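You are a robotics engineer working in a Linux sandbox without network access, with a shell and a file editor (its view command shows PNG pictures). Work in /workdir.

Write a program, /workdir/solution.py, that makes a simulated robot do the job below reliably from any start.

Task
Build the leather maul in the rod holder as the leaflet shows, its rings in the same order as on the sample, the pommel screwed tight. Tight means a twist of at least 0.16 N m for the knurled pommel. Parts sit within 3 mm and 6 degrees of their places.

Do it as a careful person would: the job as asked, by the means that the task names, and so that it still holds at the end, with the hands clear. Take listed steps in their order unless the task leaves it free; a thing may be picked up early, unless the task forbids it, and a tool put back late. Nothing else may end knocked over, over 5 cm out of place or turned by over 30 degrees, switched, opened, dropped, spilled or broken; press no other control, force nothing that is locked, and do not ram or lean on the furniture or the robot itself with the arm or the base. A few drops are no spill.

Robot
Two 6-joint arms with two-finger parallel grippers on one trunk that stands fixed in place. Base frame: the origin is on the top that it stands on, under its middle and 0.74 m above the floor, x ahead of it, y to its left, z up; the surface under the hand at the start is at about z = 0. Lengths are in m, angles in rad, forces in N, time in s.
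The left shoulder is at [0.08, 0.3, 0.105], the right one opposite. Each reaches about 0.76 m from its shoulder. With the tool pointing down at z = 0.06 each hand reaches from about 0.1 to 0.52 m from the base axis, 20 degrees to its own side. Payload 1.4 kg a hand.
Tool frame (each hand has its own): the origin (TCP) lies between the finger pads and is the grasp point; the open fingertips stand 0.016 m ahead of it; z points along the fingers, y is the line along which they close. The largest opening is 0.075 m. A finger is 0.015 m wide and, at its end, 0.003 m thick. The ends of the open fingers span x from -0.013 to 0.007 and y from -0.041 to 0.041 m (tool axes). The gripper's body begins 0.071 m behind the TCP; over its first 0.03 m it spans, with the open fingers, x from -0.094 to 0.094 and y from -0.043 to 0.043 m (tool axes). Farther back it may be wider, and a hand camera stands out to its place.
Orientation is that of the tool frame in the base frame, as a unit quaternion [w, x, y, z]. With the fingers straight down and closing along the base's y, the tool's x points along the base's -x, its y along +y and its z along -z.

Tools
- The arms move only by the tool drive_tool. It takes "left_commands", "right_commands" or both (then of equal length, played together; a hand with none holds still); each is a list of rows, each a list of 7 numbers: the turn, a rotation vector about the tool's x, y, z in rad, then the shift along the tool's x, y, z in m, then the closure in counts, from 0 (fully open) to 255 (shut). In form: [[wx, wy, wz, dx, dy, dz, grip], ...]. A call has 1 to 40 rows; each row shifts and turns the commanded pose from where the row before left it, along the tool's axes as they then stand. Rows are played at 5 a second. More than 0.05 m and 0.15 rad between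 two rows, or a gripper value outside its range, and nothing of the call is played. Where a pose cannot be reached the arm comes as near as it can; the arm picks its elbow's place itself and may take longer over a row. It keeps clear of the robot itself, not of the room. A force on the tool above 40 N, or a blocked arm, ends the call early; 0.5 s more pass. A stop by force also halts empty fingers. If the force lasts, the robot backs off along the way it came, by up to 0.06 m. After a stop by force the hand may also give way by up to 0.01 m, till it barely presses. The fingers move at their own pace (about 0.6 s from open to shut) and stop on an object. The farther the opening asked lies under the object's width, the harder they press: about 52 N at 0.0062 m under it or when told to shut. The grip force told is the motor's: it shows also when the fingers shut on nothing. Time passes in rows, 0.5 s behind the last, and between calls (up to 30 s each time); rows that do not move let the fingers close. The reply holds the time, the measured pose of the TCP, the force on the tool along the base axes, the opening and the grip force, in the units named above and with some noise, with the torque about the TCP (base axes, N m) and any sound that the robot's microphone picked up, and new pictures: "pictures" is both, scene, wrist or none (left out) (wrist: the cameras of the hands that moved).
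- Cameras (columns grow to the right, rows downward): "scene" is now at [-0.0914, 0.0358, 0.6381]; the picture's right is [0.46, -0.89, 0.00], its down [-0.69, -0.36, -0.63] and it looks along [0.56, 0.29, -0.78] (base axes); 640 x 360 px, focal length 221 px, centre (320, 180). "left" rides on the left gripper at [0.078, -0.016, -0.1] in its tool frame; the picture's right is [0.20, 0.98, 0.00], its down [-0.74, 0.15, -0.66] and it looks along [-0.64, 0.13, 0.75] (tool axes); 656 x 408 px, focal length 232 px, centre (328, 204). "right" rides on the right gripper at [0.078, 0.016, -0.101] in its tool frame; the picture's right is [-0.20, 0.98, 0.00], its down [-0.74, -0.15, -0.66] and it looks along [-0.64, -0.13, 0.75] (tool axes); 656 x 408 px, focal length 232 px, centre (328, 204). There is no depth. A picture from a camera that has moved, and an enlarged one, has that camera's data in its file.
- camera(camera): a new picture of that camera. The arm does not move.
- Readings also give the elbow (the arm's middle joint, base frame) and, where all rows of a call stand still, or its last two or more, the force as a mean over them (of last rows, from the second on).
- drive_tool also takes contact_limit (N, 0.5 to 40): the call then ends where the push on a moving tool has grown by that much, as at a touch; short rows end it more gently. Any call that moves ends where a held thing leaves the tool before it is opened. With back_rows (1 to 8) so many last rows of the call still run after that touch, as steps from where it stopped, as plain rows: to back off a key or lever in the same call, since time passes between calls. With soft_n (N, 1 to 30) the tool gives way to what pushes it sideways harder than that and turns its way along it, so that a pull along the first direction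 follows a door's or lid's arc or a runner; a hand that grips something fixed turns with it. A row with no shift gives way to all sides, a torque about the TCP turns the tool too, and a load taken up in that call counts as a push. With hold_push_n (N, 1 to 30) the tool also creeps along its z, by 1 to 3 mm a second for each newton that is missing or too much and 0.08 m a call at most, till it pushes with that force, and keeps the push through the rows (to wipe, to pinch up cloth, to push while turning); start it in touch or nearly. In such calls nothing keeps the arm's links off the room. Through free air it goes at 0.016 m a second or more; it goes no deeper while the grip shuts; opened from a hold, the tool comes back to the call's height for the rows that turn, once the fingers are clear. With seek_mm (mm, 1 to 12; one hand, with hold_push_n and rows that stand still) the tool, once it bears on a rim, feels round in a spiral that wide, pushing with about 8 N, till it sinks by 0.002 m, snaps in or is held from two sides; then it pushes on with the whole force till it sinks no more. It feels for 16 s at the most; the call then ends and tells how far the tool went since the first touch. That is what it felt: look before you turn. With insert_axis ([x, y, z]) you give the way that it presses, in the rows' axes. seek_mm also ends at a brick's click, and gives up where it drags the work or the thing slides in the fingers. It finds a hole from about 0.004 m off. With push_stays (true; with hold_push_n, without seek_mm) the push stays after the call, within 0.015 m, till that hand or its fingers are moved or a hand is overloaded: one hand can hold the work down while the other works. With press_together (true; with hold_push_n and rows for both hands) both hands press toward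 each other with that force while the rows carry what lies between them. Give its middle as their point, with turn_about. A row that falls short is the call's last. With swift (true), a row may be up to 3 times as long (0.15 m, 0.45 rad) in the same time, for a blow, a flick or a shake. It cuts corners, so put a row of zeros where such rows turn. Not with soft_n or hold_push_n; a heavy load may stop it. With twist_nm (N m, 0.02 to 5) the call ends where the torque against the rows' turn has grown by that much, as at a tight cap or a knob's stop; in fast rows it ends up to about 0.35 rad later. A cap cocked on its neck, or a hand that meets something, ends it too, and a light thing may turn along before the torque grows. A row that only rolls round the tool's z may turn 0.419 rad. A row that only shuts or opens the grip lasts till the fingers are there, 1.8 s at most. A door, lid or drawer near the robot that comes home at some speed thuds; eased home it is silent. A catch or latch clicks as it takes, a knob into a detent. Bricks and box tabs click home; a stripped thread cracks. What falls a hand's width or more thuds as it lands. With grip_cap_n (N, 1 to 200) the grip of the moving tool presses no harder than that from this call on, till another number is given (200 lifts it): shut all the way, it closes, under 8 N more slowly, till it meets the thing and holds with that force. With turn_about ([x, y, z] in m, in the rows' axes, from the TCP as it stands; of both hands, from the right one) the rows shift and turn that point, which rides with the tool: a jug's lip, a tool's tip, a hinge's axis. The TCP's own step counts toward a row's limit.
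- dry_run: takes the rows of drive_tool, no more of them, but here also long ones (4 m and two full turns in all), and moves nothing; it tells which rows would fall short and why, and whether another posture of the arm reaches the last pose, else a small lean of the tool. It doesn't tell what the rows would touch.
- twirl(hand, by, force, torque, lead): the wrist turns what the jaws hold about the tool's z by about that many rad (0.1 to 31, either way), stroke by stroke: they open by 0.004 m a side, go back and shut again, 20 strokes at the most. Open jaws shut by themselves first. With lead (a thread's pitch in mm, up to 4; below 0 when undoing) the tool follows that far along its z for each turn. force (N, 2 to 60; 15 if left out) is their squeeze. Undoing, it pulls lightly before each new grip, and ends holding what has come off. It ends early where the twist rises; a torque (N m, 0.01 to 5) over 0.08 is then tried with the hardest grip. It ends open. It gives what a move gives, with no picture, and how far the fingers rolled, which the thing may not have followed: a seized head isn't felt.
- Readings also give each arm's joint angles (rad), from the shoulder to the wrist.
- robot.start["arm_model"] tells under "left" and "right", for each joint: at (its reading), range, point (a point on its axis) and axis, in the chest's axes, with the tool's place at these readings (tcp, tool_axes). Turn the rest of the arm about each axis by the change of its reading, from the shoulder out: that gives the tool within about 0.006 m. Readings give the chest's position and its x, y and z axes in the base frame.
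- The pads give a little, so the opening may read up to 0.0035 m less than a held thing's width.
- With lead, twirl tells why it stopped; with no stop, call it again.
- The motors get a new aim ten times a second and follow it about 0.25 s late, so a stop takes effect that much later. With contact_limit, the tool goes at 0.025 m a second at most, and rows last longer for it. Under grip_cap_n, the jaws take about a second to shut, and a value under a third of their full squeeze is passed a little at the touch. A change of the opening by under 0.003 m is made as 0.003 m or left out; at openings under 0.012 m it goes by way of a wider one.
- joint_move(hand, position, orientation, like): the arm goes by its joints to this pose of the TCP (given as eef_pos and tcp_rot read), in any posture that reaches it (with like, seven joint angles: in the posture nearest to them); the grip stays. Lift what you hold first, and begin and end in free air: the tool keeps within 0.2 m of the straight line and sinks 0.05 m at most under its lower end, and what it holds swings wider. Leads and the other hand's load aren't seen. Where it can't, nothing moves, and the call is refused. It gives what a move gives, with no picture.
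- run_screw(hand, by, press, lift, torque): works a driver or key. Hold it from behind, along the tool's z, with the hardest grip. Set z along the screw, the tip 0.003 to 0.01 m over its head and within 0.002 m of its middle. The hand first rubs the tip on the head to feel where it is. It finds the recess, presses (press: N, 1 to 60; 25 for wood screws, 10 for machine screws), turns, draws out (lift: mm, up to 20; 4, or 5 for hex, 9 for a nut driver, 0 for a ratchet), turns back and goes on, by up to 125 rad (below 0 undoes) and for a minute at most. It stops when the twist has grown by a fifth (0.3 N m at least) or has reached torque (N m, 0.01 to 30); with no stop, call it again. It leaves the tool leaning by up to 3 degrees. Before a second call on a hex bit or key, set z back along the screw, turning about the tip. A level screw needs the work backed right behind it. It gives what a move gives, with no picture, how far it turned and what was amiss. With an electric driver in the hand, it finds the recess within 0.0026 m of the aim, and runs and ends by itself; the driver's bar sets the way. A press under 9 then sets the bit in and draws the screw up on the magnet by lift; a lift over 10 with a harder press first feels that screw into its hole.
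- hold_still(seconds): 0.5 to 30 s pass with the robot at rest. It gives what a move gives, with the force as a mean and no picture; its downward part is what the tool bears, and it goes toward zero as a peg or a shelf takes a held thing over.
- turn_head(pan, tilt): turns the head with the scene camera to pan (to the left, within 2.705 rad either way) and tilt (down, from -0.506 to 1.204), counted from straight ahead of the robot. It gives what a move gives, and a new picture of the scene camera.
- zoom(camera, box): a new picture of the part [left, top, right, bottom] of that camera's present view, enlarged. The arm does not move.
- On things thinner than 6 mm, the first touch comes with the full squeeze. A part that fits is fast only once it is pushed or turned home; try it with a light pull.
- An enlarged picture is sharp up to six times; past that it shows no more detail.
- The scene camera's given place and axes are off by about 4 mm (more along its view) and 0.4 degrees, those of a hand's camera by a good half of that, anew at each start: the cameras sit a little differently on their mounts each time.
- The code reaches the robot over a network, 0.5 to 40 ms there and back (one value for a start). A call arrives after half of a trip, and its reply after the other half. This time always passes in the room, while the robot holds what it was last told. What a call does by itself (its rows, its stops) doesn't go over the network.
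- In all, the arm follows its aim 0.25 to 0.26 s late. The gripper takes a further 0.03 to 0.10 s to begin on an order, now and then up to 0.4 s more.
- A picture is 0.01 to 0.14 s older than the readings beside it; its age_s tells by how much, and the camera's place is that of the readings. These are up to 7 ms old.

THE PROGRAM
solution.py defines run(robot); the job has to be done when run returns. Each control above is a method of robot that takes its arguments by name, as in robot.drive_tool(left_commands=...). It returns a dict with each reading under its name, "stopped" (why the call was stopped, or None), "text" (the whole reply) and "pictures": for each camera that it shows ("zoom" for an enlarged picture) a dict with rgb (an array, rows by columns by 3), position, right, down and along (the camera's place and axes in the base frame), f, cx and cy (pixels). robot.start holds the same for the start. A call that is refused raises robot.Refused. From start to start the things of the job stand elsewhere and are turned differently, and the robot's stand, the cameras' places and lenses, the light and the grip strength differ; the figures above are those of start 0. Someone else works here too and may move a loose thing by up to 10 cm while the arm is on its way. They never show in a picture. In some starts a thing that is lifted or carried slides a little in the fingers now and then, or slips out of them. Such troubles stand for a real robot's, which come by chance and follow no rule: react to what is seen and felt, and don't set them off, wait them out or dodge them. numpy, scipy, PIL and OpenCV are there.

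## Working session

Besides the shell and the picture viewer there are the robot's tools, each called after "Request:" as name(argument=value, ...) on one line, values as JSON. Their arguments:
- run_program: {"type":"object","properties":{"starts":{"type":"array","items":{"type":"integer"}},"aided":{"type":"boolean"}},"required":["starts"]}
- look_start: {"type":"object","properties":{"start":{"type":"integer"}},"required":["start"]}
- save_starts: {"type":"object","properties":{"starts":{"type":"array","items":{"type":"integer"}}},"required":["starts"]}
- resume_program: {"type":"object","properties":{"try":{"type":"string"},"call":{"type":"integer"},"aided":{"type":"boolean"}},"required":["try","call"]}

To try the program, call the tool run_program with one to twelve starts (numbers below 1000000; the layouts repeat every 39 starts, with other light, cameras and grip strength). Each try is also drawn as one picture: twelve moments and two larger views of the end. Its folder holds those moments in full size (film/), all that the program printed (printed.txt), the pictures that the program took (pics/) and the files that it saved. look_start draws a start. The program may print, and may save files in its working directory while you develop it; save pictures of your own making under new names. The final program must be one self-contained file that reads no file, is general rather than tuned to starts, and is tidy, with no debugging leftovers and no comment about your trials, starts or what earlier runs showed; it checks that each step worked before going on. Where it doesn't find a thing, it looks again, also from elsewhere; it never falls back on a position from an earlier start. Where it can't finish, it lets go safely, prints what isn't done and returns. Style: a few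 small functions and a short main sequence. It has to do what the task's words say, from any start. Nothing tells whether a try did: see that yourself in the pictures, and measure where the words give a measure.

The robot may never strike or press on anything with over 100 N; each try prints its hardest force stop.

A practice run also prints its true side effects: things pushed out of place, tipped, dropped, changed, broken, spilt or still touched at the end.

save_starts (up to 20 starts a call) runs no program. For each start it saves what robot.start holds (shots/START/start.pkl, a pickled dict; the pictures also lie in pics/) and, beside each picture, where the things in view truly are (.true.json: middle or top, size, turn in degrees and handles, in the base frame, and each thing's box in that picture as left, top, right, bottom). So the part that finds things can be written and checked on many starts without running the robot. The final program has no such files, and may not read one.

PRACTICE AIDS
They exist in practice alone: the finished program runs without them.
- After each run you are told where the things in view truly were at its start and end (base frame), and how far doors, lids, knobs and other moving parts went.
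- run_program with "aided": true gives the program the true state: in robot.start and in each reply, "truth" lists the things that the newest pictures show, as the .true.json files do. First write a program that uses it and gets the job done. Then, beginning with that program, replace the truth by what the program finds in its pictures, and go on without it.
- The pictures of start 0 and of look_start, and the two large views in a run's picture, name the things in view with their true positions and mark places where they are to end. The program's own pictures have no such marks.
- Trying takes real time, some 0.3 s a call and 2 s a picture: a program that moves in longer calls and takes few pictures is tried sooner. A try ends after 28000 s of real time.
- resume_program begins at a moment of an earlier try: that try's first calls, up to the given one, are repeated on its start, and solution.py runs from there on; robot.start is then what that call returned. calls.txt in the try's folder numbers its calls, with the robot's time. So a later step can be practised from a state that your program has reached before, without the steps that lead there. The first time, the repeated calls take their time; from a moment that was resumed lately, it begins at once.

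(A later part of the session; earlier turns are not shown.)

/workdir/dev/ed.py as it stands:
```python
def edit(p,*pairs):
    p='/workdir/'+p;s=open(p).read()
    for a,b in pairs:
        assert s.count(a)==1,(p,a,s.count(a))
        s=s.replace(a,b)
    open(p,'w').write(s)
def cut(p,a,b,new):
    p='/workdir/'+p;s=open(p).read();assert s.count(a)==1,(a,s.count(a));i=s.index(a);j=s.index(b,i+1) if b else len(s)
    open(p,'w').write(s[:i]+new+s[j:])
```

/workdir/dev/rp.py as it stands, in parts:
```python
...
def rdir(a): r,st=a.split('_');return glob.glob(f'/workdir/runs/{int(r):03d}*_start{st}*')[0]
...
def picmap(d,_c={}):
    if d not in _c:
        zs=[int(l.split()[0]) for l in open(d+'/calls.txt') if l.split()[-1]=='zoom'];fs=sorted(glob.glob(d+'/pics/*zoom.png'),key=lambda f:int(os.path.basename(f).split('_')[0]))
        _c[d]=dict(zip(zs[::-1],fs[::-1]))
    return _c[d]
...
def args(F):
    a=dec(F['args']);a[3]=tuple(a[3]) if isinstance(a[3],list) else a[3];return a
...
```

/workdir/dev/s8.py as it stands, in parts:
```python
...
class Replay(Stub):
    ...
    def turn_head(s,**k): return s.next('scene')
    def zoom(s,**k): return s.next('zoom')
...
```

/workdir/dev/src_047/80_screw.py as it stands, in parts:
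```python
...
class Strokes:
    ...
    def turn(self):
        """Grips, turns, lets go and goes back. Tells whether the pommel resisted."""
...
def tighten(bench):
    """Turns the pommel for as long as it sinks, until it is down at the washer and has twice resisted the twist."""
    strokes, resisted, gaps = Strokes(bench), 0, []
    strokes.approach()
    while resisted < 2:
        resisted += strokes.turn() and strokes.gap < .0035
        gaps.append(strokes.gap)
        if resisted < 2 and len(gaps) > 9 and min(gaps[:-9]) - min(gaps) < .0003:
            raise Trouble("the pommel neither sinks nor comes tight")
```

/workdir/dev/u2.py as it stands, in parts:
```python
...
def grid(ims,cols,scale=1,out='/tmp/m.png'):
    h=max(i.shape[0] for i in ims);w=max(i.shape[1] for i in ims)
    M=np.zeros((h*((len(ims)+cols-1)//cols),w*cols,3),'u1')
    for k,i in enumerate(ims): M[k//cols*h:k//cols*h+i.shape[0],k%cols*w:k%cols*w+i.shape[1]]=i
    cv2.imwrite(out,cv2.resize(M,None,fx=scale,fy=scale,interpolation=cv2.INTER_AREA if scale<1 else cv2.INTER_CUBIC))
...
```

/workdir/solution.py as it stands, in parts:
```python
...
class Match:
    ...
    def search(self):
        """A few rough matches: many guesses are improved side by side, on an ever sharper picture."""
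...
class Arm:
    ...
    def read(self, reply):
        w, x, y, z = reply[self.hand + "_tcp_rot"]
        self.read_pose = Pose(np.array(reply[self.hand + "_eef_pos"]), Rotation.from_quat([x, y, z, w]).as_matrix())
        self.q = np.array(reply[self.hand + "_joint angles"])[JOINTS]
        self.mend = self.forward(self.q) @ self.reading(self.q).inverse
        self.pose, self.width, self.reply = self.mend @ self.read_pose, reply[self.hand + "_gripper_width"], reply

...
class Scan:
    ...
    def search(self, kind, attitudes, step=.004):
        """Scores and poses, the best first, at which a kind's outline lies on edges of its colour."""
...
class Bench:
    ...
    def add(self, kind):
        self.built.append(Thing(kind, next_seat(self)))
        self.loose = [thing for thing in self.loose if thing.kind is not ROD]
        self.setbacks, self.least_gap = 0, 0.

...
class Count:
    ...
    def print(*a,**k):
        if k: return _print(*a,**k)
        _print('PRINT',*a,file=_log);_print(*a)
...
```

```bash
cd /workdir; cat src/40_survey.py
```

```text
# ---------------------------------------------------------------- finding things on the bench

LEVEL = .015
PEG = .0105


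def overhead(pictures):
    """A view straight down, a pixel to the mm, pieced from a wide picture and enlargements of it."""
    eye, size = pictures[0].pose.p, (1700, 800)
    view = dict(position=eye, right=[0, -1, 0], down=[-1, 0, 0], along=[0, 0, -1],
                f=(eye[2] - LEVEL) / MM, cx=(.85 - eye[1]) / MM, cy=(.75 - eye[0]) / MM)
    axes = np.transpose([view["right"], view["down"], view["along"]])

    def lens(f, cx, cy):
        return np.array([[f, 0, cx - .5], [0, f, cy - .5], [0, 0, 1]])

    def laid_flat(picture):
        flat_lens = lens(view["f"], view["cx"], view["cy"])
        warp = lens(picture.f, *picture.centre) @ picture.pose.R.T @ axes @ np.linalg.inv(flat_lens)
        margin = np.minimum.outer(*(np.bartlett(n) * n for n in picture.size[::-1]))
        layer = cv2.warpPerspective(np.dstack([picture.rgb, margin]).astype("f4"), warp, size,
                                    flags=cv2.INTER_LINEAR | cv2.WARP_INVERSE_MAP)
        layer[np.add.outer(warp[2, 1] * np.arange(size[1]), warp[2, 0] * np.arange(size[0])) < -warp[2, 2]] = 0
        return layer[..., :3], np.maximum(layer[..., 3:] - 4, 0)

    wide, weight = laid_flat(pictures[0])
    total, weight[:] = wide * 1e-3, 1e-3
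    for rgb, margin in map(laid_flat, pictures[1:]):
        shown = margin[..., 0] > 0
        total[shown] += rgb[shown] * margin[shown] * wide[shown].sum(0) / (rgb[shown].sum(0) + 1)
        weight += margin
    return Picture(dict(view, rgb=total / weight))


def tint(rgb, wood):
    """Colour against the wood's, as logarithms: red to green, green to blue, and a third of the lightness."""
    return np.log((rgb + 8) / (wood + 8)) @ np.float32([[1, 0, 0], [-1, 1, 1 / 3], [0, -1, 0]])


class Scan:
    """The edges and colours in an overhead view, from which each thing is wiped once it is found."""

    def __init__(self, view, wood):
        self.edges = [(view.grain(1) * np.exp(-k * np.pi / 4 * 1j)).real.clip(0).astype("f4") for k in range(8)]
        self.view, self.colours = view, tint(cv2.blur(view.rgb.astype("f4"), (3, 3)), wood).astype("f4")
        self.open, self.covers = (view.rgb.max(2) > 0).astype("u1"), []

    def patch(self, points):
        hull = cv2.convexHull(self.view.project(points).clip(-1e4, 1e4).astype("i4"))
        return cv2.fillConvexPoly(np.zeros_like(self.open), hull, 1)

    def wipe(self, thing):
        self.covers.append((thing.kind.shape, thing.pose))
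        for solid in thing.kind.shape:
            self.open[cv2.dilate(self.patch(thing.pose @ solid.corners()), np.ones((5, 5))) > 0] = 0

    def wipe_arm(self, arm):
        points, radii, _ = arm.body(arm.q, arm.opening)
        for point, radius in zip(points[0], radii):
            if point[2] < self.view.pose.p[2] - .1:
                self.open[self.patch(point + .9 * radius * circle(np.arange(16) * .39)) > 0] = 0

    def areas(self, mask):
        """The pixels of a mask's two largest areas."""
        mask = cv2.morphologyEx(mask * self.open, cv2.MORPH_OPEN, np.ones((9, 9)))
        labels = ndimage.label(cv2.dilate(mask, np.ones((25, 25))))[0] * mask
        largest = np.argsort(-np.bincount(labels[labels > 0], minlength=3))[:2]
        return [np.argwhere(labels == k)[:, ::-1] for k in largest]

    def search(self, kind, attitudes, step=.004):
        """Scores and poses, the best first, at which a kind's outline lies on edges of its colour."""
        tinted = (kind.off_colour(self.colours) < .12).astype("u1") if kind.tints else self.open
        mask = self.open * cv2.dilate(cv2.erode(tinted, np.ones((2, 2))), np.ones((8, 8)))
        blot = cv2.getStructuringElement(cv2.MORPH_ELLIPSE, (5, 5))
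        edges = np.array([cv2.dilate(way * mask, blot) for way in self.edges])
        cells, offsets = np.mgrid[.05:.7:.2, -.7:.8:.2].transpose(1, 2, 0), np.arange(-.1, .0999, step)
        scores = np.zeros((len(attitudes), cells.shape[0], len(offsets), cells.shape[1], len(offsets)))
        for k, i, j in np.ndindex(len(attitudes), *cells.shape[:2]):
            pose = attitudes[k] + np.r_[cells[i, j], 0]
            points, along = outline(self.view, kind.shape, pose, (), border=-200)
            pixels = self.view.project((pose @ points)[:, None] + offsets[:, None] * FLAT)
            pixels = pixels.clip(0, self.view.size - 1).astype(int)
            ways = np.round(np.arctan2(along[:, 1], along[:, 0]) * 8 / np.pi).astype(int) % 8
            hits = edges[ways[:, None, None], pixels[:, :, None, 1], pixels[:, None, :, 0]]
            scores[k, i, :, j] = hits.sum(0) / max(len(ways), 50)
        scores = scores.reshape(len(attitudes), len(cells) * len(offsets), -1)
        best = cv2.GaussianBlur(scores.max(0), (3, 3), .5)
        spots = np.argwhere(best == ndimage.maximum_filter(best, 7))
        return [(best[i, j], attitudes[scores[:, i, j].argmax()] + np.r_[cells[0, 0] - .1 + [i * step, j * step], 0])
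                for i, j in spots[np.argsort(-best[tuple(spots.T)])[:kind.count + 4]]]

    def fixture(self, kind, guesses, spin, shift=.004):
        """The best match for a thing that stands flat on the bench."""
        pose, quality = best_match(fit(self.view, kind.shape, pose, shift * FLAT, 0, spin) for pose in guesses)
        if quality < .2:
            raise Trouble(f"the {kind.name} is not in sight")
        return Thing(kind, pose, quality=quality)


def headings(first, last, step, pose=Pose(np.zeros(3))):
    return [pose.turned(turn(UP * yaw * DEG), np.zeros(3)) for yaw in range(first, last, step)]


def box(name, low, high):
    low, high = np.array(low), np.array(high)
    return Thing(Kind(name, [Slab(*(high - low) / MM)]), Pose(np.r_[(low + high)[:2] / 2, low[2]]))


def find_top(scan):
    """The wooden top, from its far left corner."""
    wooden = cv2.erode((norm(scan.colours * [1, 1, .3]) < .08).astype("u1"), np.ones((5, 5)))
    corner = scan.view.spot(np.array([np.argmax(wooden.mean(0) > .12), np.argmax(wooden.mean(1) > .05)]) - 2, 0)
    return box("bench", corner - [.9, 1.16, .1], corner)


def find_leaflet(scan, top):
    paper = (scan.colours[..., 2] > 0) & (scan.colours[..., 1] < -.07)
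    pixels = scan.areas(cv2.dilate(paper * scan.patch(top.corners), np.ones((5, 5))))[0]
    if len(pixels) < 20000:
        raise Trouble("the leaflet is not in sight")
    left, right = (scan.view.spot(pixels[(pixels @ [side, 2]).argmax()] - [2 * side, 2], 0) for side in (-1, 1))
    R = align(np.array([0., 1., 0.]), left - right) @ turn([0, -60 * DEG, 0])
    return Thing(LEAFLET, Pose((left + right) / 2 + R[:, 0] * .152, R))


def find_mats(scan):
    for pixels in scan.areas(norm((scan.colours - [.025, -.06, -.11]) * [1, 1.2, .5]) < .055):
        if len(pixels) > 10000:
            middle = scan.view.spot((pixels.min(0) + pixels.max(0)) / 2, MAT.height) * FLAT
            guesses = [pose + middle + shift for pose in headings(-4, 5, 4) for shift in .014 * COMPASS]
            yield scan.fixture(MAT, guesses, .03, .01)


def find_fixtures(scan, top):
    leaflet = find_leaflet(scan, top)
    scan.wipe(leaflet)
    holder = scan.fixture(HOLDER, [pose for _, pose in scan.search(HOLDER, headings(-45, 45, 15))], .06)
    socket = scan.fixture(Kind("socket", SOCKET), [holder.pose @ pose for pose in headings(0, 60, 30)], .02, .001)
    crosswise = np.cos(6 * turn_vector(holder.pose.R.T @ socket.pose.R)[2]) < 0
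    holder.pose.R = holder.pose.R @ turn(UP * np.pi / 2 * crosswise)
    sample = scan.fixture(SAMPLE, [pose for _, pose in scan.search(SAMPLE, headings(0, 1, 1))], 0, .012)
    scan.wipe(sample)
    pedestal = scan.fixture(PEDESTAL, [pose + sample.pose.p for pose in headings(-45, 45, 15)], .1)
    return [holder, sample, pedestal, leaflet, *find_mats(scan)]


def ground(fixed, points):
    """The height of the bench, or of a mat or a plate, under some points."""
    return np.max([thing.kind.shape[0].height * MM * (thing.distance(points * FLAT + UP * MM) < 0)
                   for thing in fixed if thing.kind in (MAT, HOLDER, PEDESTAL)], 0)


def resting(fixed, kind, place):
    """How a round thing can rest at a place: flat, or leaning on an edge."""
    around, radius = circle(np.arange(36) * np.pi / 18), kind.shape[0].r[0]
    heights = ground(fixed, place + radius * around)
    step, share = heights.max(), np.mean(heights > 0)
    levels = [step] * int(share > .35) + [0] * int(share < .25)
    poses = [Pose(place * FLAT + UP * (level + PEG * (kind is WASHER))) for level in levels]
    if 0 < share < .75:
        slope = np.arcsin(min(step / radius / (1 + max(np.cos(np.pi * share), 0)), .7))
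        lean = turn(np.cross(unit(heights @ around), UP) * slope)
        poses.append(Pose(place * FLAT + UP * radius * np.sin(slope), lean))
    return poses


def likelihood(match):
    """A match's quality, with a bonus for lying flat."""
    pose, quality = match
    return quality + .1 * (pose.axis[2] == 1) - (pose.axis[2] < .75)


def settle(scan, fixed, kind, guess):
    """Fits a part where a search has seen it, resting on whatever is there."""
    view, rim, fits = scan.view, UP * min(kind.height, .015), []
    pixel = view.project(guess @ rim)
    for pose in resting(fixed, kind, guess.p):
        pose += view.spot(pixel, (pose @ rim)[2]) - pose @ rim
        fits.append(fit(view, kind.shape, pose, .003 * FLAT, .12 * (pose.axis[2] < 1)))
    askew = [fit(view, kind.shape, guess, .003 * FLAT, .15)] if best_match(fits)[1] < .6 else []
    pose, quality = max(fits + askew, key=likelihood)
    if kind is POMMEL:  # a dome's outline tells little of its tilt
        pose = max(fits, key=likelihood)[0]
    face = pose @ (rim + circle(np.arange(24) * .26) * kind.radius * .8)
    colour = np.median(sample(scan.colours, view.project(face)), 0)
    return Thing(kind, pose, colour, quality - max(kind.off_colour(colour) - .07, 0) * 2)


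def find_round(scan, fixed, wanted):
    """The round things that lie flat or lean on an edge."""
    attitudes = [Pose(UP * .007)] + headings(0, 360, 90, Pose(UP * .007, turn([.42, 0, 0])))
    hits = [(score, kind, pose) for kind in wanted for score, pose in scan.search(kind, attitudes)]
    found = []
    parts = [settle(scan, fixed, kind, pose) for score, kind, pose in hits if score > .42]
    for part in sorted(parts, key=lambda part: -part.quality):
        pixel = scan.view.project(part.middle)
        if part.quality > .33 and all(norm(scan.view.project(other.middle) - pixel) > 22 for other in found):
            found.append(part)
    return found


def lying(step):
    """Attitudes of the rod as it lies on its flange and its tip."""
    R = turn([0, np.pi / 2 + np.arctan2(.026 - .005, .226 - .015), 0])
    return headings(0, 360, step, Pose(-UP * (R @ [.026, 0, .015])[2], R))


def lying_rods(scan, fixed):
    """Matches for the rod as it lies on the bench or across the pedestal."""
    head = Kind("head", ROD.shape[1:2] + [Solid([(5, 15), (5, 70)])], STEEL)
    across = headings(0, 360, 10, Pose(UP * (PEDESTAL.height + ROD.waist), turn([0, np.pi / 2, 0])))
    for attitudes in (lying(10), across):
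        guesses = [pose for _, pose in scan.search(head, attitudes) if scan.view.shows(scan.view.project(pose.p), 30)]
        for guess, spin in itertools.product(guesses, headings(0, 60, 30)):
            pose, quality = fit(scan.view, ROD.shape, guess @ spin, .003, .06, .15, scan.covers)
            if attitudes is not across:
                yield pose, quality
            elif ground(fixed, pose @ (UP * ROD.height * .4)) == PEDESTAL.height:
                yield pose, quality + .05


def find_rod(scan, fixed):
    """The rod, standing or else lying."""
    view, fits = scan.view, []
    for _, pose in scan.search(ROD, [Pose(UP * .004)])[:3]:
        foot = view.spot(view.project(pose.p), ground(fixed, pose.p + .01 * circle(np.arange(6))).max())
        fits += [fit(view, ROD.shape, spin + foot, .003 * FLAT, .005, .1) for spin in headings(0, 60, 30)]
    if max(quality for _, quality in fits) < .5:
        fits += lying_rods(scan, fixed)
    pose, quality = best_match(fits)
    return [Thing(ROD, pose, quality=quality)] * (quality > .3)


def photograph(robot):
    """A wide picture of the bench and enlargements of all its parts."""
    wide = Picture(robot.turn_head(pan=0., tilt=1.)["pictures"]["scene"])
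    spots = np.array([(x, y, 0) for x in (.15, .46) for y in (.52, .175, -.175, -.52)])
    zooms = (wide.pose.inverse @ spots)[:, 2] * 1050 / wide.f
    return [wide] + [enlarge(robot, "scene", wide, wide.project(spot), zoom) for spot, zoom in zip(spots, zooms)]


def find_room(top, holder):
    """The walls at the bench's far and left edges, and the shelf that overhangs its right side."""
    (x, y, _), (front, middle, _) = top.corners.max(0), holder.pose.p
    return [box("back wall", (x + .01, -2, 0), (2, 2, 2)), box("left wall", (-1, y, 0), (2, 2, 2)),
            box("shelf", (front + .155, -2, .39), (2, middle - .22, 1))]


def leather(colour):
    return min(LEATHERS, key=lambda name: unlike(colour, LEATHERS[name]))


def band_colour(picture, wood, pose, height):
    """The colour of a stack of rings at some height."""
    eye = pose.inverse @ picture.pose.p
    points = circle(np.arctan2(eye[1], eye[0]) + np.linspace(-.7, .7, 15)) * RING.radius + UP * height
    return np.median(tint(sample(picture.rgb.astype("f4"), picture.project(pose @ points)), wood), 0)


def exposure(picture, wide):
    """How much brighter an enlargement is than the picture that it is cut from."""
    pixels = np.mgrid[.1:.9:20j, .1:.9:20j].reshape(2, -1).T * picture.size
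    points = picture.pose @ np.c_[pixels - picture.centre, np.full(len(pixels), picture.f)]
    near, far = sample(picture.rgb.astype("f4"), pixels), sample(wide.rgb.astype("f4"), wide.project(points))
    return near.mean(0) / far.mean(0)


def ring_order(robot, wide, wood, pose):
    """The leathers of the sample's rings, from the bottom up."""
    picture = enlarge(robot, "scene", wide, wide.project(pose @ (UP * .17)), min(1200 / wide.f, 6))
    shift = leeway((pose.p - wide.pose.p) * FLAT, .012, .003) * FLAT
    pose = certain(fit(picture, SAMPLE.shape, pose, shift), SAMPLE.name, .42)
    heights = SAMPLE.shape[2].z[0] + (np.arange(RING.count) + .5) * RING.height
    return [leather(band_colour(picture, wood * exposure(picture, wide), pose, height)) for height in heights]
```

```bash
cd /workdir; for d in runs/047*; do echo $d; grep -h "torque grew" $d/log.txt | grep NOTE | cut -c1-260; grep -h " look #.*gap" $d/log.txt | awk '{printf "%s ", $4}'; echo; done; grep -h -o "heard: [a-z]*" runs/047*/log.txt | sort | uniq -c
```

```text
runs/047_start237
  NOTE #952 drive_tool ['stopped in row 13 (left hand): the torque grew by the amount asked; the commanded pose is now the measured one'] [0.02, 0.05, -0.17] [0.01, 0.01, -0.02]
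  NOTE #959 drive_tool ['stopped in row 4 (left hand): the torque grew by the amount asked; the commanded pose is now the measured one'] [0.2, -0.05, -0.18] [0.0, 0.02, 0.03]
10.30 10.23 10.48 10.67 10.12 9.75 9.39 8.91 8.48 8.01 8.10 7.66 7.02 6.48 5.95 6.01 5.65 5.04 4.83 4.87 4.77 3.66 4.12 3.36 2.72 2.45 2.02 1.60 1.32 1.40 1.02 0.41 0.41 
runs/047_start241
  NOTE #928 drive_tool ['stopped in row 14 (left hand): the torque grew by the amount asked; the commanded pose is now the measured one'] [-0.1, -0.1, 0.23] [-0.03, 0.01, 0.02]
  NOTE #935 drive_tool ['stopped in row 3 (left hand): the torque grew by the amount asked; the commanded pose is now the measured one'] [-0.01, 0.15, -0.15] [0.02, 0.02, -0.01]
10.75 10.14 10.69 10.60 10.10 9.70 9.35 8.98 8.61 8.62 7.94 7.63 7.49 7.04 6.78 6.44 5.81 5.47 5.34 4.76 4.58 4.22 3.73 3.39 2.91 2.38 1.81 1.66 1.26 0.68 0.58 
runs/047_start244
  NOTE #892 drive_tool ['stopped in row 10 (left hand): the torque grew by the amount asked; the commanded pose is now the measured one'] [0.03, 0.01, -0.14] [0.0, 0.02, -0.02]
  NOTE #900 drive_tool ['stopped in row 3 (left hand): the torque grew by the amount asked; the commanded pose is now the measured one'] [0.06, 0.01, -0.18] [-0.01, 0.0, -0.03]
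10.44 9.98 10.32 10.22 10.02 9.37 8.86 8.83 8.58 7.81 7.55 7.34 7.00 6.74 6.33 6.22 5.49 5.33 5.02 4.74 4.41 4.43 4.02 3.64 2.89 3.08 1.88 1.63 2.12 1.80 1.38 1.29 1.27 
runs/047_start250
  NOTE #1049 drive_tool ['stopped in row 10 (left hand): the torque grew by the amount asked; the commanded pose is now the measured one'] [0.05, -0.06, -0.02] [0.01, -0.01, 0.0]
  NOTE #1057 drive_tool ['stopped in row 6 (left hand): the torque grew by the amount asked; the commanded pose is now the measured one'] [0.11, 0.1, -0.05] [0.0, -0.01, -0.03]
10.93 9.94 10.54 12.84 10.01 9.54 9.26 9.24 8.77 8.77 8.04 7.99 7.67 7.80 7.51 7.32 7.22 6.78 6.70 6.37 6.16 5.99 5.96 5.45 5.36 5.12 4.87 4.86 4.68 4.51 4.28 4.16 3.90 3.67 3.32 3.15 3.06 2.99 2.55 2.31 2.08 1.75 1.51 1.70 1.28 1.38 
runs/047_start256
  NOTE #891 drive_tool ['stopped in row 17 (left hand): the torque grew by the amount asked; the commanded pose is now the measured one'] [0.01, -0.02, -0.07] [0.01, 0.02, 0.0]
  NOTE #898 drive_tool ['stopped in row 3 (left hand): the torque grew by the amount asked; the commanded pose is now the measured one'] [0.08, -0.05, -0.16] [0.03, -0.01, 0.04]
11.01 11.10 11.41 11.43 10.29 9.84 9.35 9.17 8.59 8.14 7.96 7.48 6.95 6.57 6.02 5.52 5.17 4.47 3.94 3.88 3.44 2.60 2.46 2.00 1.94 
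runs/047_start265
  NOTE #970 drive_tool ['stopped in row 8 (left hand): the torque grew by the amount asked; the commanded pose is now the measured one'] [0.09, 0.03, -0.15] [0.0, 0.02, 0.0]
  NOTE #977 drive_tool ['stopped in row 4 (left hand): the torque grew by the amount asked; the commanded pose is now the measured one'] [0.03, 0.02, -0.14] [-0.02, 0.01, 0.0]
10.56 10.71 10.52 10.54 12.25 11.98 11.63 11.46 10.98 10.54 10.23 9.92 9.57 8.04 9.06 8.71 8.15 7.90 7.46 7.25 7.34 7.04 5.12 6.14 5.86 5.48 5.19 4.92 4.53 4.21 3.95 3.51 3.21 3.05 2.39 
runs/047_start269
  NOTE #979 drive_tool ['stopped in row 11 (left hand): the torque grew by the amount asked; the commanded pose is now the measured one'] [-0.02, -0.04, -0.16] [-0.01, 0.02, 0.02]
  NOTE #987 drive_tool ['stopped in row 4 (left hand): the torque grew by the amount asked; the commanded pose is now the measured one'] [0.13, -0.03, -0.1] [0.02, -0.03, 0.0]
10.50 10.48 10.90 12.34 12.61 12.51 12.00 11.68 11.39 10.92 10.85 10.38 10.10 9.86 9.46 9.16 8.97 8.52 8.24 7.93 7.72 7.28 7.09 6.70 6.33 5.95 5.60 5.31 5.10 5.16 4.86 4.43 4.11 3.73 3.41 3.10 3.18 
runs/047_start270
  NOTE #1107 drive_tool ['stopped in row 5 (left hand): the torque grew by the amount asked; the commanded pose is now the measured one'] [-0.01, 0.06, -0.14] [0.0, -0.01, 0.01]
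  NOTE #1113 drive_tool ['stopped in row 6 (left hand): the torque grew by the amount asked; the commanded pose is now the measured one'] [0.05, 0.02, -0.17] [0.02, -0.01, 0.01]
10.78 9.63 10.04 10.63 10.10 10.34 9.91 9.61 9.43 9.38 8.77 8.87 8.25 8.25 8.24 7.56 7.27 7.27 7.17 6.94 6.86 6.56 6.36 5.92 5.95 5.80 5.20 5.08 4.98 4.85 4.61 4.20 4.16 3.87 3.64 3.47 3.12 2.94 2.69 2.17 2.15 1.68 1.54 1.67 1.03 -1.62 -1.58 
     30 heard: thud
```

```bash
cd /workdir; for d in runs/04[1-7]*; do s=$(awk '/^STEP tighten/{f=1} f&&/NOTE.*torque grew/{t=1} f&&/^  turn #/{printf "%s", t?"T":"."; t=0} f&&/^STEP tighten/{printf "|"}' $d/log.txt); g=$(grep -h " look #.*gap" $d/log.txt | tail -1 | awk '{print $4}'); echo "${d#runs/} $g $s" | cut -c1-150; done
```

```text
041_start206 1.38 |.......................TT
041_start210 1.94 |........................TT
041_start212 0.50 |.............................TT
041_start213 1.30 |...........................TT
041_start217 2.28 |....................TT
041_start221 1.27 |.............................TT
041_start225 1.61 |........................TT
041_start226  
042_start217  
043_start217  
044_start217  
045_start214 1.20 |..........................TT
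045_start215 2.43 |.......................................TT
045_start216 2.39 |.............................TT
045_start218 1.10 |.............................TT
045_start219 1.30 |.............................TT
045_start220 1.08 |......................TT
045_start222 2.86 |.............................TT
045_start223 1.94 |.....................TT
046_start195 1.11 |........................................TTTTTTTTTTTT|TTTTTTTTTT|TTTTTTTTTT|TTTTTTTTTT|TTTTTTTTTTTTTT|TTTTTTTTTT|TTTTTTTTTTTTTT|TTTT
046_start200 2.40 |.............................TTTTTTTTTTT|TTTTTTTTTT|TTTTTTTTTT|TTTTTTTTTT|TTTTTTTTTT|TTTTTTTTTT|TTTTTTTTTT|TTTTTTTTTT|TTTTTTTTTT|TT
046_start224 1.17 |.............................TTTTTTTTTTTTTTTTT|TTTTTTTTTTTT|TTTTTTTTTT|TTTTTTTTTT|TTTTTTTTTTT|TTTTTTTTTTT|TTTTTTTTTT|TTTTTTTTTT|TTT
046_start227 2.49 |................................TTTTTTTTTTTTT|TTTTTTTTTT|TTTTTTTTTTT|TTT
046_start228 1.22 |...........................TTTTTTTTTT|TTTTTTTTTTT|TTTTTTTTTTTTTT|TTTTTTTTTT|TTTTTTTTTT|TTTTTTTTTT|TTTTTTTTTTT|TTTTTTTTTTTTTTTTTTT|T
046_start229 1.24 |...............................TTTTTTTTTT|TTTTTTTTTTT|TTTTTTTTTT|TTTTTTTTTT|TTTTTTTTTTTTTT|TTTTTTTTTT|TTTTTTTTTTTT|TTTTTTTTTT|TTTTT
046_start232 1.07 |...........................TTTTTTTTT|TTTTTTTTTTTT|TTTTTTTTTT|TTTTTTTTTT|TTTTTTTTTT|TTTTTTTTTT|TTTTTTTTTT|TTTTTTTTTTTTTTT|TTTTTTTTTT
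046_start233 2.37 |..........................TTTTTTTTTTTTTT|TTTTTTTTTT|TTTTTTTTTTT|TTTTTTTTTTTTT|TTTTTTTTTTT|TTTTTTTTTT|TTTTTTTTTT|TTTTTTTTTT|TTTTTTTT
047_start237 0.41 |...........................TT
047_start241 0.58 |.........................TT
047_start244 1.27 |...........................TT
047_start250 1.38 |........................................TT
047_start256 1.94 |...................TT
047_start265 2.39 |.............................TT
047_start269 3.18 |...............................TT
047_start270 -1.58 |.........................................TTawk: fatal: cannot open file `runs/042_start217/log.txt' for reading: No such file or directory
grep: runs/042_start217/log.txt: No such file or directory
awk: fatal: cannot open file `runs/043_start217/log.txt' for reading: No such file or directory
grep: runs/043_start217/log.txt: No such file or directory
awk: fatal: cannot open file `runs/044_start217/log.txt' for reading: No such file or directory
grep: runs/044_start217/log.txt: No such file or directory
```

```bash
cd /workdir/dev; for s in 269 237 270 265; do grep -h " look #.*gap" ../runs/047_start$s/log.txt | tail -1 | cut -c1-40; done; python - <<'E'
from rp import *
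ims=[]
for s in (269,237,270,265):
    d=rdir(f'47_{s}');m=picmap(d);c=max(m);im=cv2.imread(m[c]);h,w=im.shape[:2];im=np.clip(im*1.4,0,255).astype('u1');cv2.putText(im,str(s),(10,30),0,1,(0,255,255),2);ims.append(im)
grid(ims,2,1)
E
```

```text
  look #991 gap 3.18 [311.97 205.35 248.
  look #963 gap 0.41 [306.16 113.5  251.
  look #1117 gap -1.58 [258.98 204.19 24
  look #981 gap 2.39 [315.43 210.51 250.
```

View /tmp/m.png

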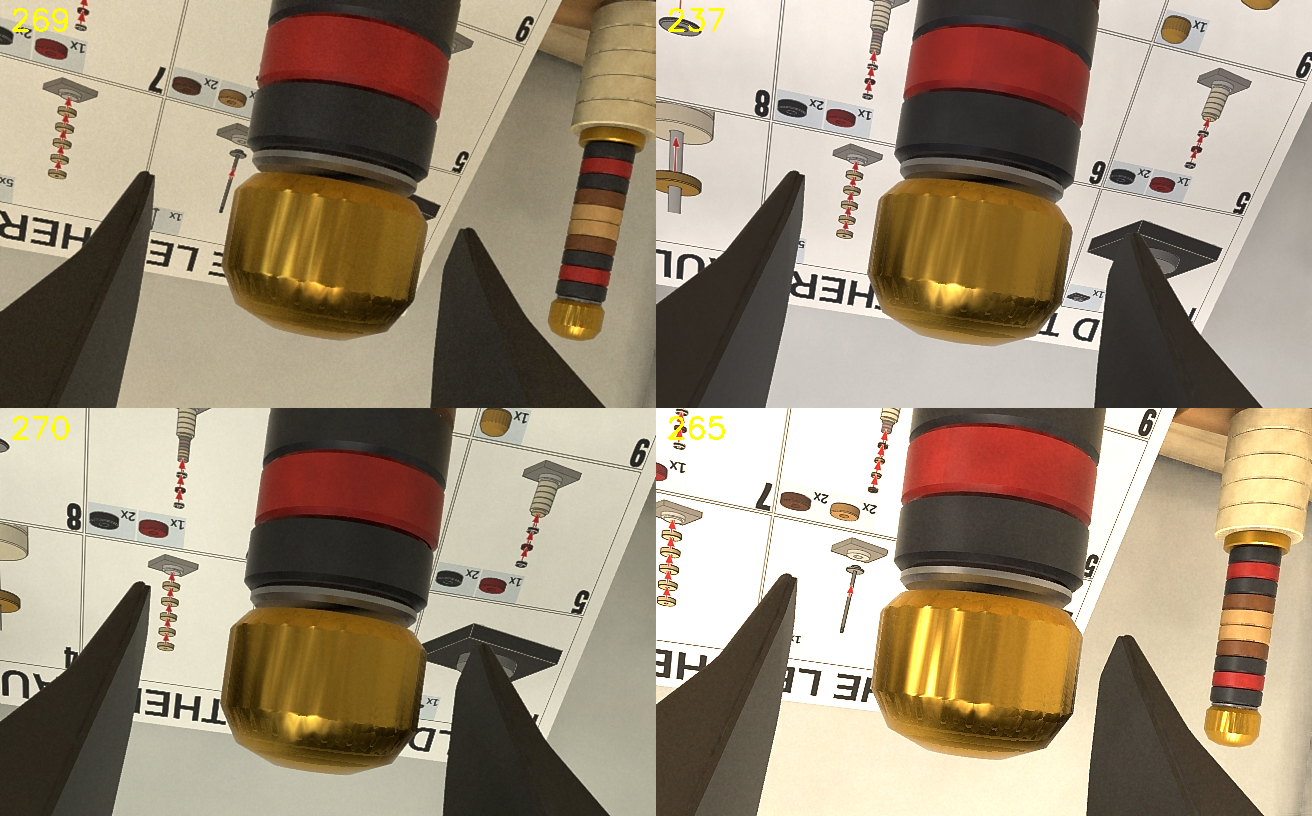

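```bash
cd /workdir; tail -3 runs/047_start256/calls.txt; cat > dev/probe.py <<'E'
import numpy as np
def run(robot):
    def show(r,tag):
        T=r.get('truth') or []
        if isinstance(T,dict): T=T.get('things',T)
        print(tag,len(T))
        for t in T:
            s=str(t)
            if any(k in s for k in ('pommel','washer','sample')): print('   ',s[:400])
    r=robot.turn_head(pan=0.,tilt=1.);p=r['pictures']['scene'];show(r,'wide')
    d=np.array([.31,-.043,.247])-p['position'];u=p['cx']+p['f']*(d@p['right'])/(d@p['along']);v=p['cy']+p['f']*(d@p['down'])/(d@p['along'])
    show(robot.zoom(camera='scene',box=[u-16,v-12,u+16,v+6]),'zoom')
    half=np.arctan(180/p['f']);dip=np.arctan2(p['position'][2]-.225,.31-p['position'][0])
    for e in (0,.05,.1): show(robot.turn_head(pan=-.1,tilt=float(dip-half+e)),'tilt')
E
cp dev/probe.py solution.py
```

```text
902 1112.4 s zoom
903 1114.7 s drive_tool
904 1119.2 s drive_tool
```

Request:
resume_program(try="047_start256", call=904, aided=true)

```text
start 256: the program ran to its end; ended at 1124 s after 5 calls; force stops 0; side effects: none; picture: runs/048_start256/film.png
truly, at the start (base frame, m): rod holder middle [0.31, -0.043, 0.016], turned -90.0 degrees; maul rod middle [0.182, 0.321, 0.114], turned -56.0 degrees; rawhide disc middle [0.472, 0.414, 0.008], turned -62.0 degrees; rawhide disc middle [0.155, 0.152, 0.008], turned 58.0 degrees; rawhide disc middle [0.254, 0.102, 0.017], turned -90.0 degrees; rawhide disc middle [0.474, 0.315, 0.008], turned -170.0 degrees; rawhide disc middle [0.329, 0.147, 0.017], turned -90.0 degrees; brass collar middle [0.43, 0.234, 0.014], turned -124.0 degrees; leather ring middle [0.422, -0.216, 0.014], turned 157.0 degrees; leather ring middle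 [0.452, -0.456, 0.005], turned 140.0 degrees; leather ring middle [0.362, -0.148, 0.014], turned -42.0 degrees; leather ring middle [0.18, -0.168, 0.005], turned 88.0 degrees; leather ring middle [0.501, -0.361, 0.005], turned 77.0 degrees; leather ring middle [0.076, -0.162, 0.005], turned 144.0 degrees; leather ring middle [0.333, -0.247, 0.014], turned -15.0 degrees; leather ring middle [0.434, -0.282, 0.014], turned -112.0 degrees
truly, at the end (base frame, m): rod holder middle [0.31, -0.043, 0.016], turned -90.0 degrees; rawhide disc middle [0.31, -0.043, 0.093], turned -138.0 degrees; rawhide disc middle [0.31, -0.043, 0.109], turned 142.0 degrees; rawhide disc middle [0.31, -0.043, 0.077], turned -108.0 degrees; brass collar middle [0.31, -0.043, 0.121], turned -129.0 degrees; leather ring middle [0.31, -0.042, 0.225], turned -175.0 degrees; steel washer middle [0.31, -0.042, 0.231], turned -86.0 degrees; knurled pommel middle [0.31, -0.043, 0.248], turned -113.0 degrees
wide 16
zoom 16
tilt 14
    {'name': 'steel washer', 'centre': [0.31, -0.042, 0.231], 'size': [0.03, 0.03, 0.003], 'yaw': -86.0, 'tilt': 0, 'foot_top_z': [0.23, 0.233]}
    {'name': 'knurled pommel', 'centre': [0.31, -0.043, 0.248], 'size': [0.035, 0.035, 0.026], 'yaw': -113.0, 'tilt': 0, 'foot_top_z': [0.234, 0.261]}
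tilt 14
    {'name': 'steel washer', 'centre': [0.31, -0.042, 0.231], 'size': [0.03, 0.03, 0.003], 'yaw': -86.0, 'tilt': 0, 'foot_top_z': [0.23, 0.233]}
    {'name': 'knurled pommel', 'centre': [0.31, -0.043, 0.248], 'size': [0.035, 0.035, 0.026], 'yaw': -113.0, 'tilt': 0, 'foot_top_z': [0.234, 0.261]}
tilt 14
    {'name': 'steel washer', 'centre': [0.31, -0.042, 0.231], 'size': [0.03, 0.03, 0.003], 'yaw': -86.0, 'tilt': 0, 'foot_top_z': [0.23, 0.233]}
    {'name': 'knurled pommel', 'centre': [0.31, -0.043, 0.248], 'size': [0.035, 0.035, 0.026], 'yaw': -113.0, 'tilt': 0, 'foot_top_z': [0.234, 0.261]}
```

```bash
cd /workdir/dev; python - <<'E'
from ed import *
edit('src/80_screw.py',
('"""Turns the pommel for as long as it sinks, until it is down at the washer and has twice resisted the twist."""','"""Turns the pommel for as long as it sinks, until it is down at the washer and resists two strokes in a row."""'),
("        resisted += strokes.turn() and strokes.gap < .0035\n","        resisted = resisted + 1 if strokes.turn() and strokes.gap < .005 else 0\n"),
("        if resisted < 2 and len(gaps) > 9 and","        if not resisted and len(gaps) > 9 and"))
E
cd ..; tail -14 src/80_screw.py; cat src/*.py > solution.py; python -m py_compile solution.py && echo compiled; wc -l solution.py; awk 'length>120' solution.py | wc -l
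python - <<'E'
import ast,re,collections
s=open('/workdir/solution.py').read();t=ast.parse(s)
defs=set()
for n in ast.walk(t):
    if isinstance(n,(ast.FunctionDef,ast.ClassDef)): defs.add(n.name)
    if isinstance(n,(ast.Import,ast.ImportFrom)): defs|={a.asname or a.name for a in n.names}
for n in t.body:
    if isinstance(n,ast.Assign): defs|={x.id for x in ast.walk(n.targets[0]) if isinstance(x,ast.Name)}
use=collections.Counter(x.id for x in ast.walk(t) if isinstance(x,ast.Name) and isinstance(x.ctx,ast.Load))+collections.Counter(x.attr for x in ast.walk(t) if isinstance(x,ast.Attribute) and isinstance(x.ctx,ast.Load))
print('unused',[d for d in defs if not use[d] and not d.startswith('__')])
attrs={x.attr for x in ast.walk(t) if isinstance(x,ast.Attribute) and isinstance(x.ctx,ast.Store)}
print('attrs never read',[a for a in attrs if not use[a]])
for f in ast.walk(t):
    if isinstance(f,ast.FunctionDef):
        st={x.id for x in ast.walk(f) if isinstance(x,ast.Name) and isinstance(x.ctx,ast.Store)}|{a.arg for a in f.args.args}
        ld={x.id for x in ast.walk(f) if isinstance(x,ast.Name) and isinstance(x.ctx,ast.Load)}
        if st-ld-{'_','self'}: print(f.name,st-ld-{'_','self'})
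print([l for l in s.split('\n') if re.search(r'\bopen\(|print\(|truth|pickle|sleep|start \d|run \d|trial',l)])
E
grep -n "#" solution.py | grep -v -- "-----"; grep -n -B3 -A2 -- "# -----" solution.py | head -70
```

```text
        shift = self.look(self.poses[0], .002).p - self.poses[0].p
        self.poses = [pose + shift for pose in self.poses]
        return resisted


def tighten(bench):
    """Turns the pommel for as long as it sinks, until it is down at the washer and resists two strokes in a row."""
    strokes, resisted, gaps = Strokes(bench), 0, []
    strokes.approach()
    while resisted < 2:
        resisted = resisted + 1 if strokes.turn() and strokes.gap < .005 else 0
        gaps.append(strokes.gap)
        if not resisted and len(gaps) > 9 and min(gaps[:-9]) - min(gaps) < .0003:
            raise Trouble("the pommel neither sinks nor comes tight")
compiled
1897 solution.py
0
unused []
attrs never read []
edges {'eye'}
['            print("The maul is built and its pommel is tight.")', '            print(f"Setback: {trouble}.")', '    print(f"Not done: {len(bench.built)} of {count} parts are in place, and the pommel is not tight.")']
927:    if kind is POMMEL:  # a dome's outline tells little of its tilt
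30-    """A move was cut short."""
31-
32-
33:# ---------------------------------------------------------------- geometry
34-
35-def norm(v):
--
96-        return Pose(about + R @ (self.p - about), R @ self.R)
97-
98-
99:# ---------------------------------------------------------------- shapes and their outlines in a picture
100-
101-@dataclass
--
371-
372-
373-
374:# ---------------------------------------------------------------- the things of the job
375-
376-def unlike(colours, tint):
--
464-        within = (back > 0) & (x < .0055 + .1 * back) & (x > -.004 - back)
465-        return (within & (out > -.0007) & (out < .004 + .25 * back)).any(1)
466-
467:# ---------------------------------------------------------------- the arms
468-
469-JOINTS = [0, 1, 3, 4, 5, 6]
--
743-
744-
745-
746:# ---------------------------------------------------------------- finding things on the bench
747-
748-LEVEL = .015
--
1019-    return [leather(band_colour(picture, wood * exposure(picture, wide), pose, height)) for height in heights]
1020-
1021-
1022:# ---------------------------------------------------------------- what stands where, and ways round it
1023-
1024-HOVER = .055
--
1225-    return norm((b - a) * [.45, .45, .35, .25, .2, .12])
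1226-
1227-
1228:# ---------------------------------------------------------------- choosing a hand and a grip
1229-
1230-SEAT = .021
--
1371-                return q
1372-
1373-
1374:# ---------------------------------------------------------------- picking up and putting down
1375-
1376-def slack(across, height, tilt=.02, spin=.1):
--
1526-    return choice[1]
1527-
1528-
1529:# ---------------------------------------------------------------- putting the maul together
1530-
1531-def stack(parts, origin):
--
1708-    return quality > .42 and norm(pose.p - place.p) < .005
1709-
1710-
1711:# ---------------------------------------------------------------- screwing the pommel down
1712-
1713-TWIST = .25
--
```

```bash
cd /workdir; cat > dev/final.sh <<'E'
cd /workdir; python - <<'P'
import glob,re
s=''.join(open(f).read() for f in sorted(glob.glob('src/*.py')))
s=re.sub(r'\n+(# -{20,})',r'\n\n\n\1',s).rstrip()+'\n'
open('solution.py','w').write(s)
P
python -m py_compile solution.py && wc -l solution.py && md5sum solution.py
E
sh dev/final.sh; cp solution.py dev/final_v1.py; tail -25 solution.py
```

```text
1896 solution.py
ad42526ddc9783743d57176b328f8618  solution.py
            with suppress(Trouble):
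                bench.calibrate(arm)
    for kind, name in sequence(bench)[len(bench.built):]:
        add_part(bench, kind, name)
    tighten(bench)
    clear_hands(bench)


def run(robot):
    bench, troubles = Bench(robot), (Trouble, robot.Refused)
    for arm in bench.arms:
        with suppress(*troubles):
            rise(arm)
    for _ in range(MOST_SETBACKS):
        try:
            build(bench)
            print("The maul is built and its pommel is tight.")
            return
        except troubles as trouble:
            print(f"Setback: {trouble}.")
            bench.setbacks += 1
    with suppress(*troubles):
        clear_hands(bench)
    count = sum(kind.count for kind in PARTS)
    print(f"Not done: {len(bench.built)} of {count} parts are in place, and the pommel is not tight.")
```

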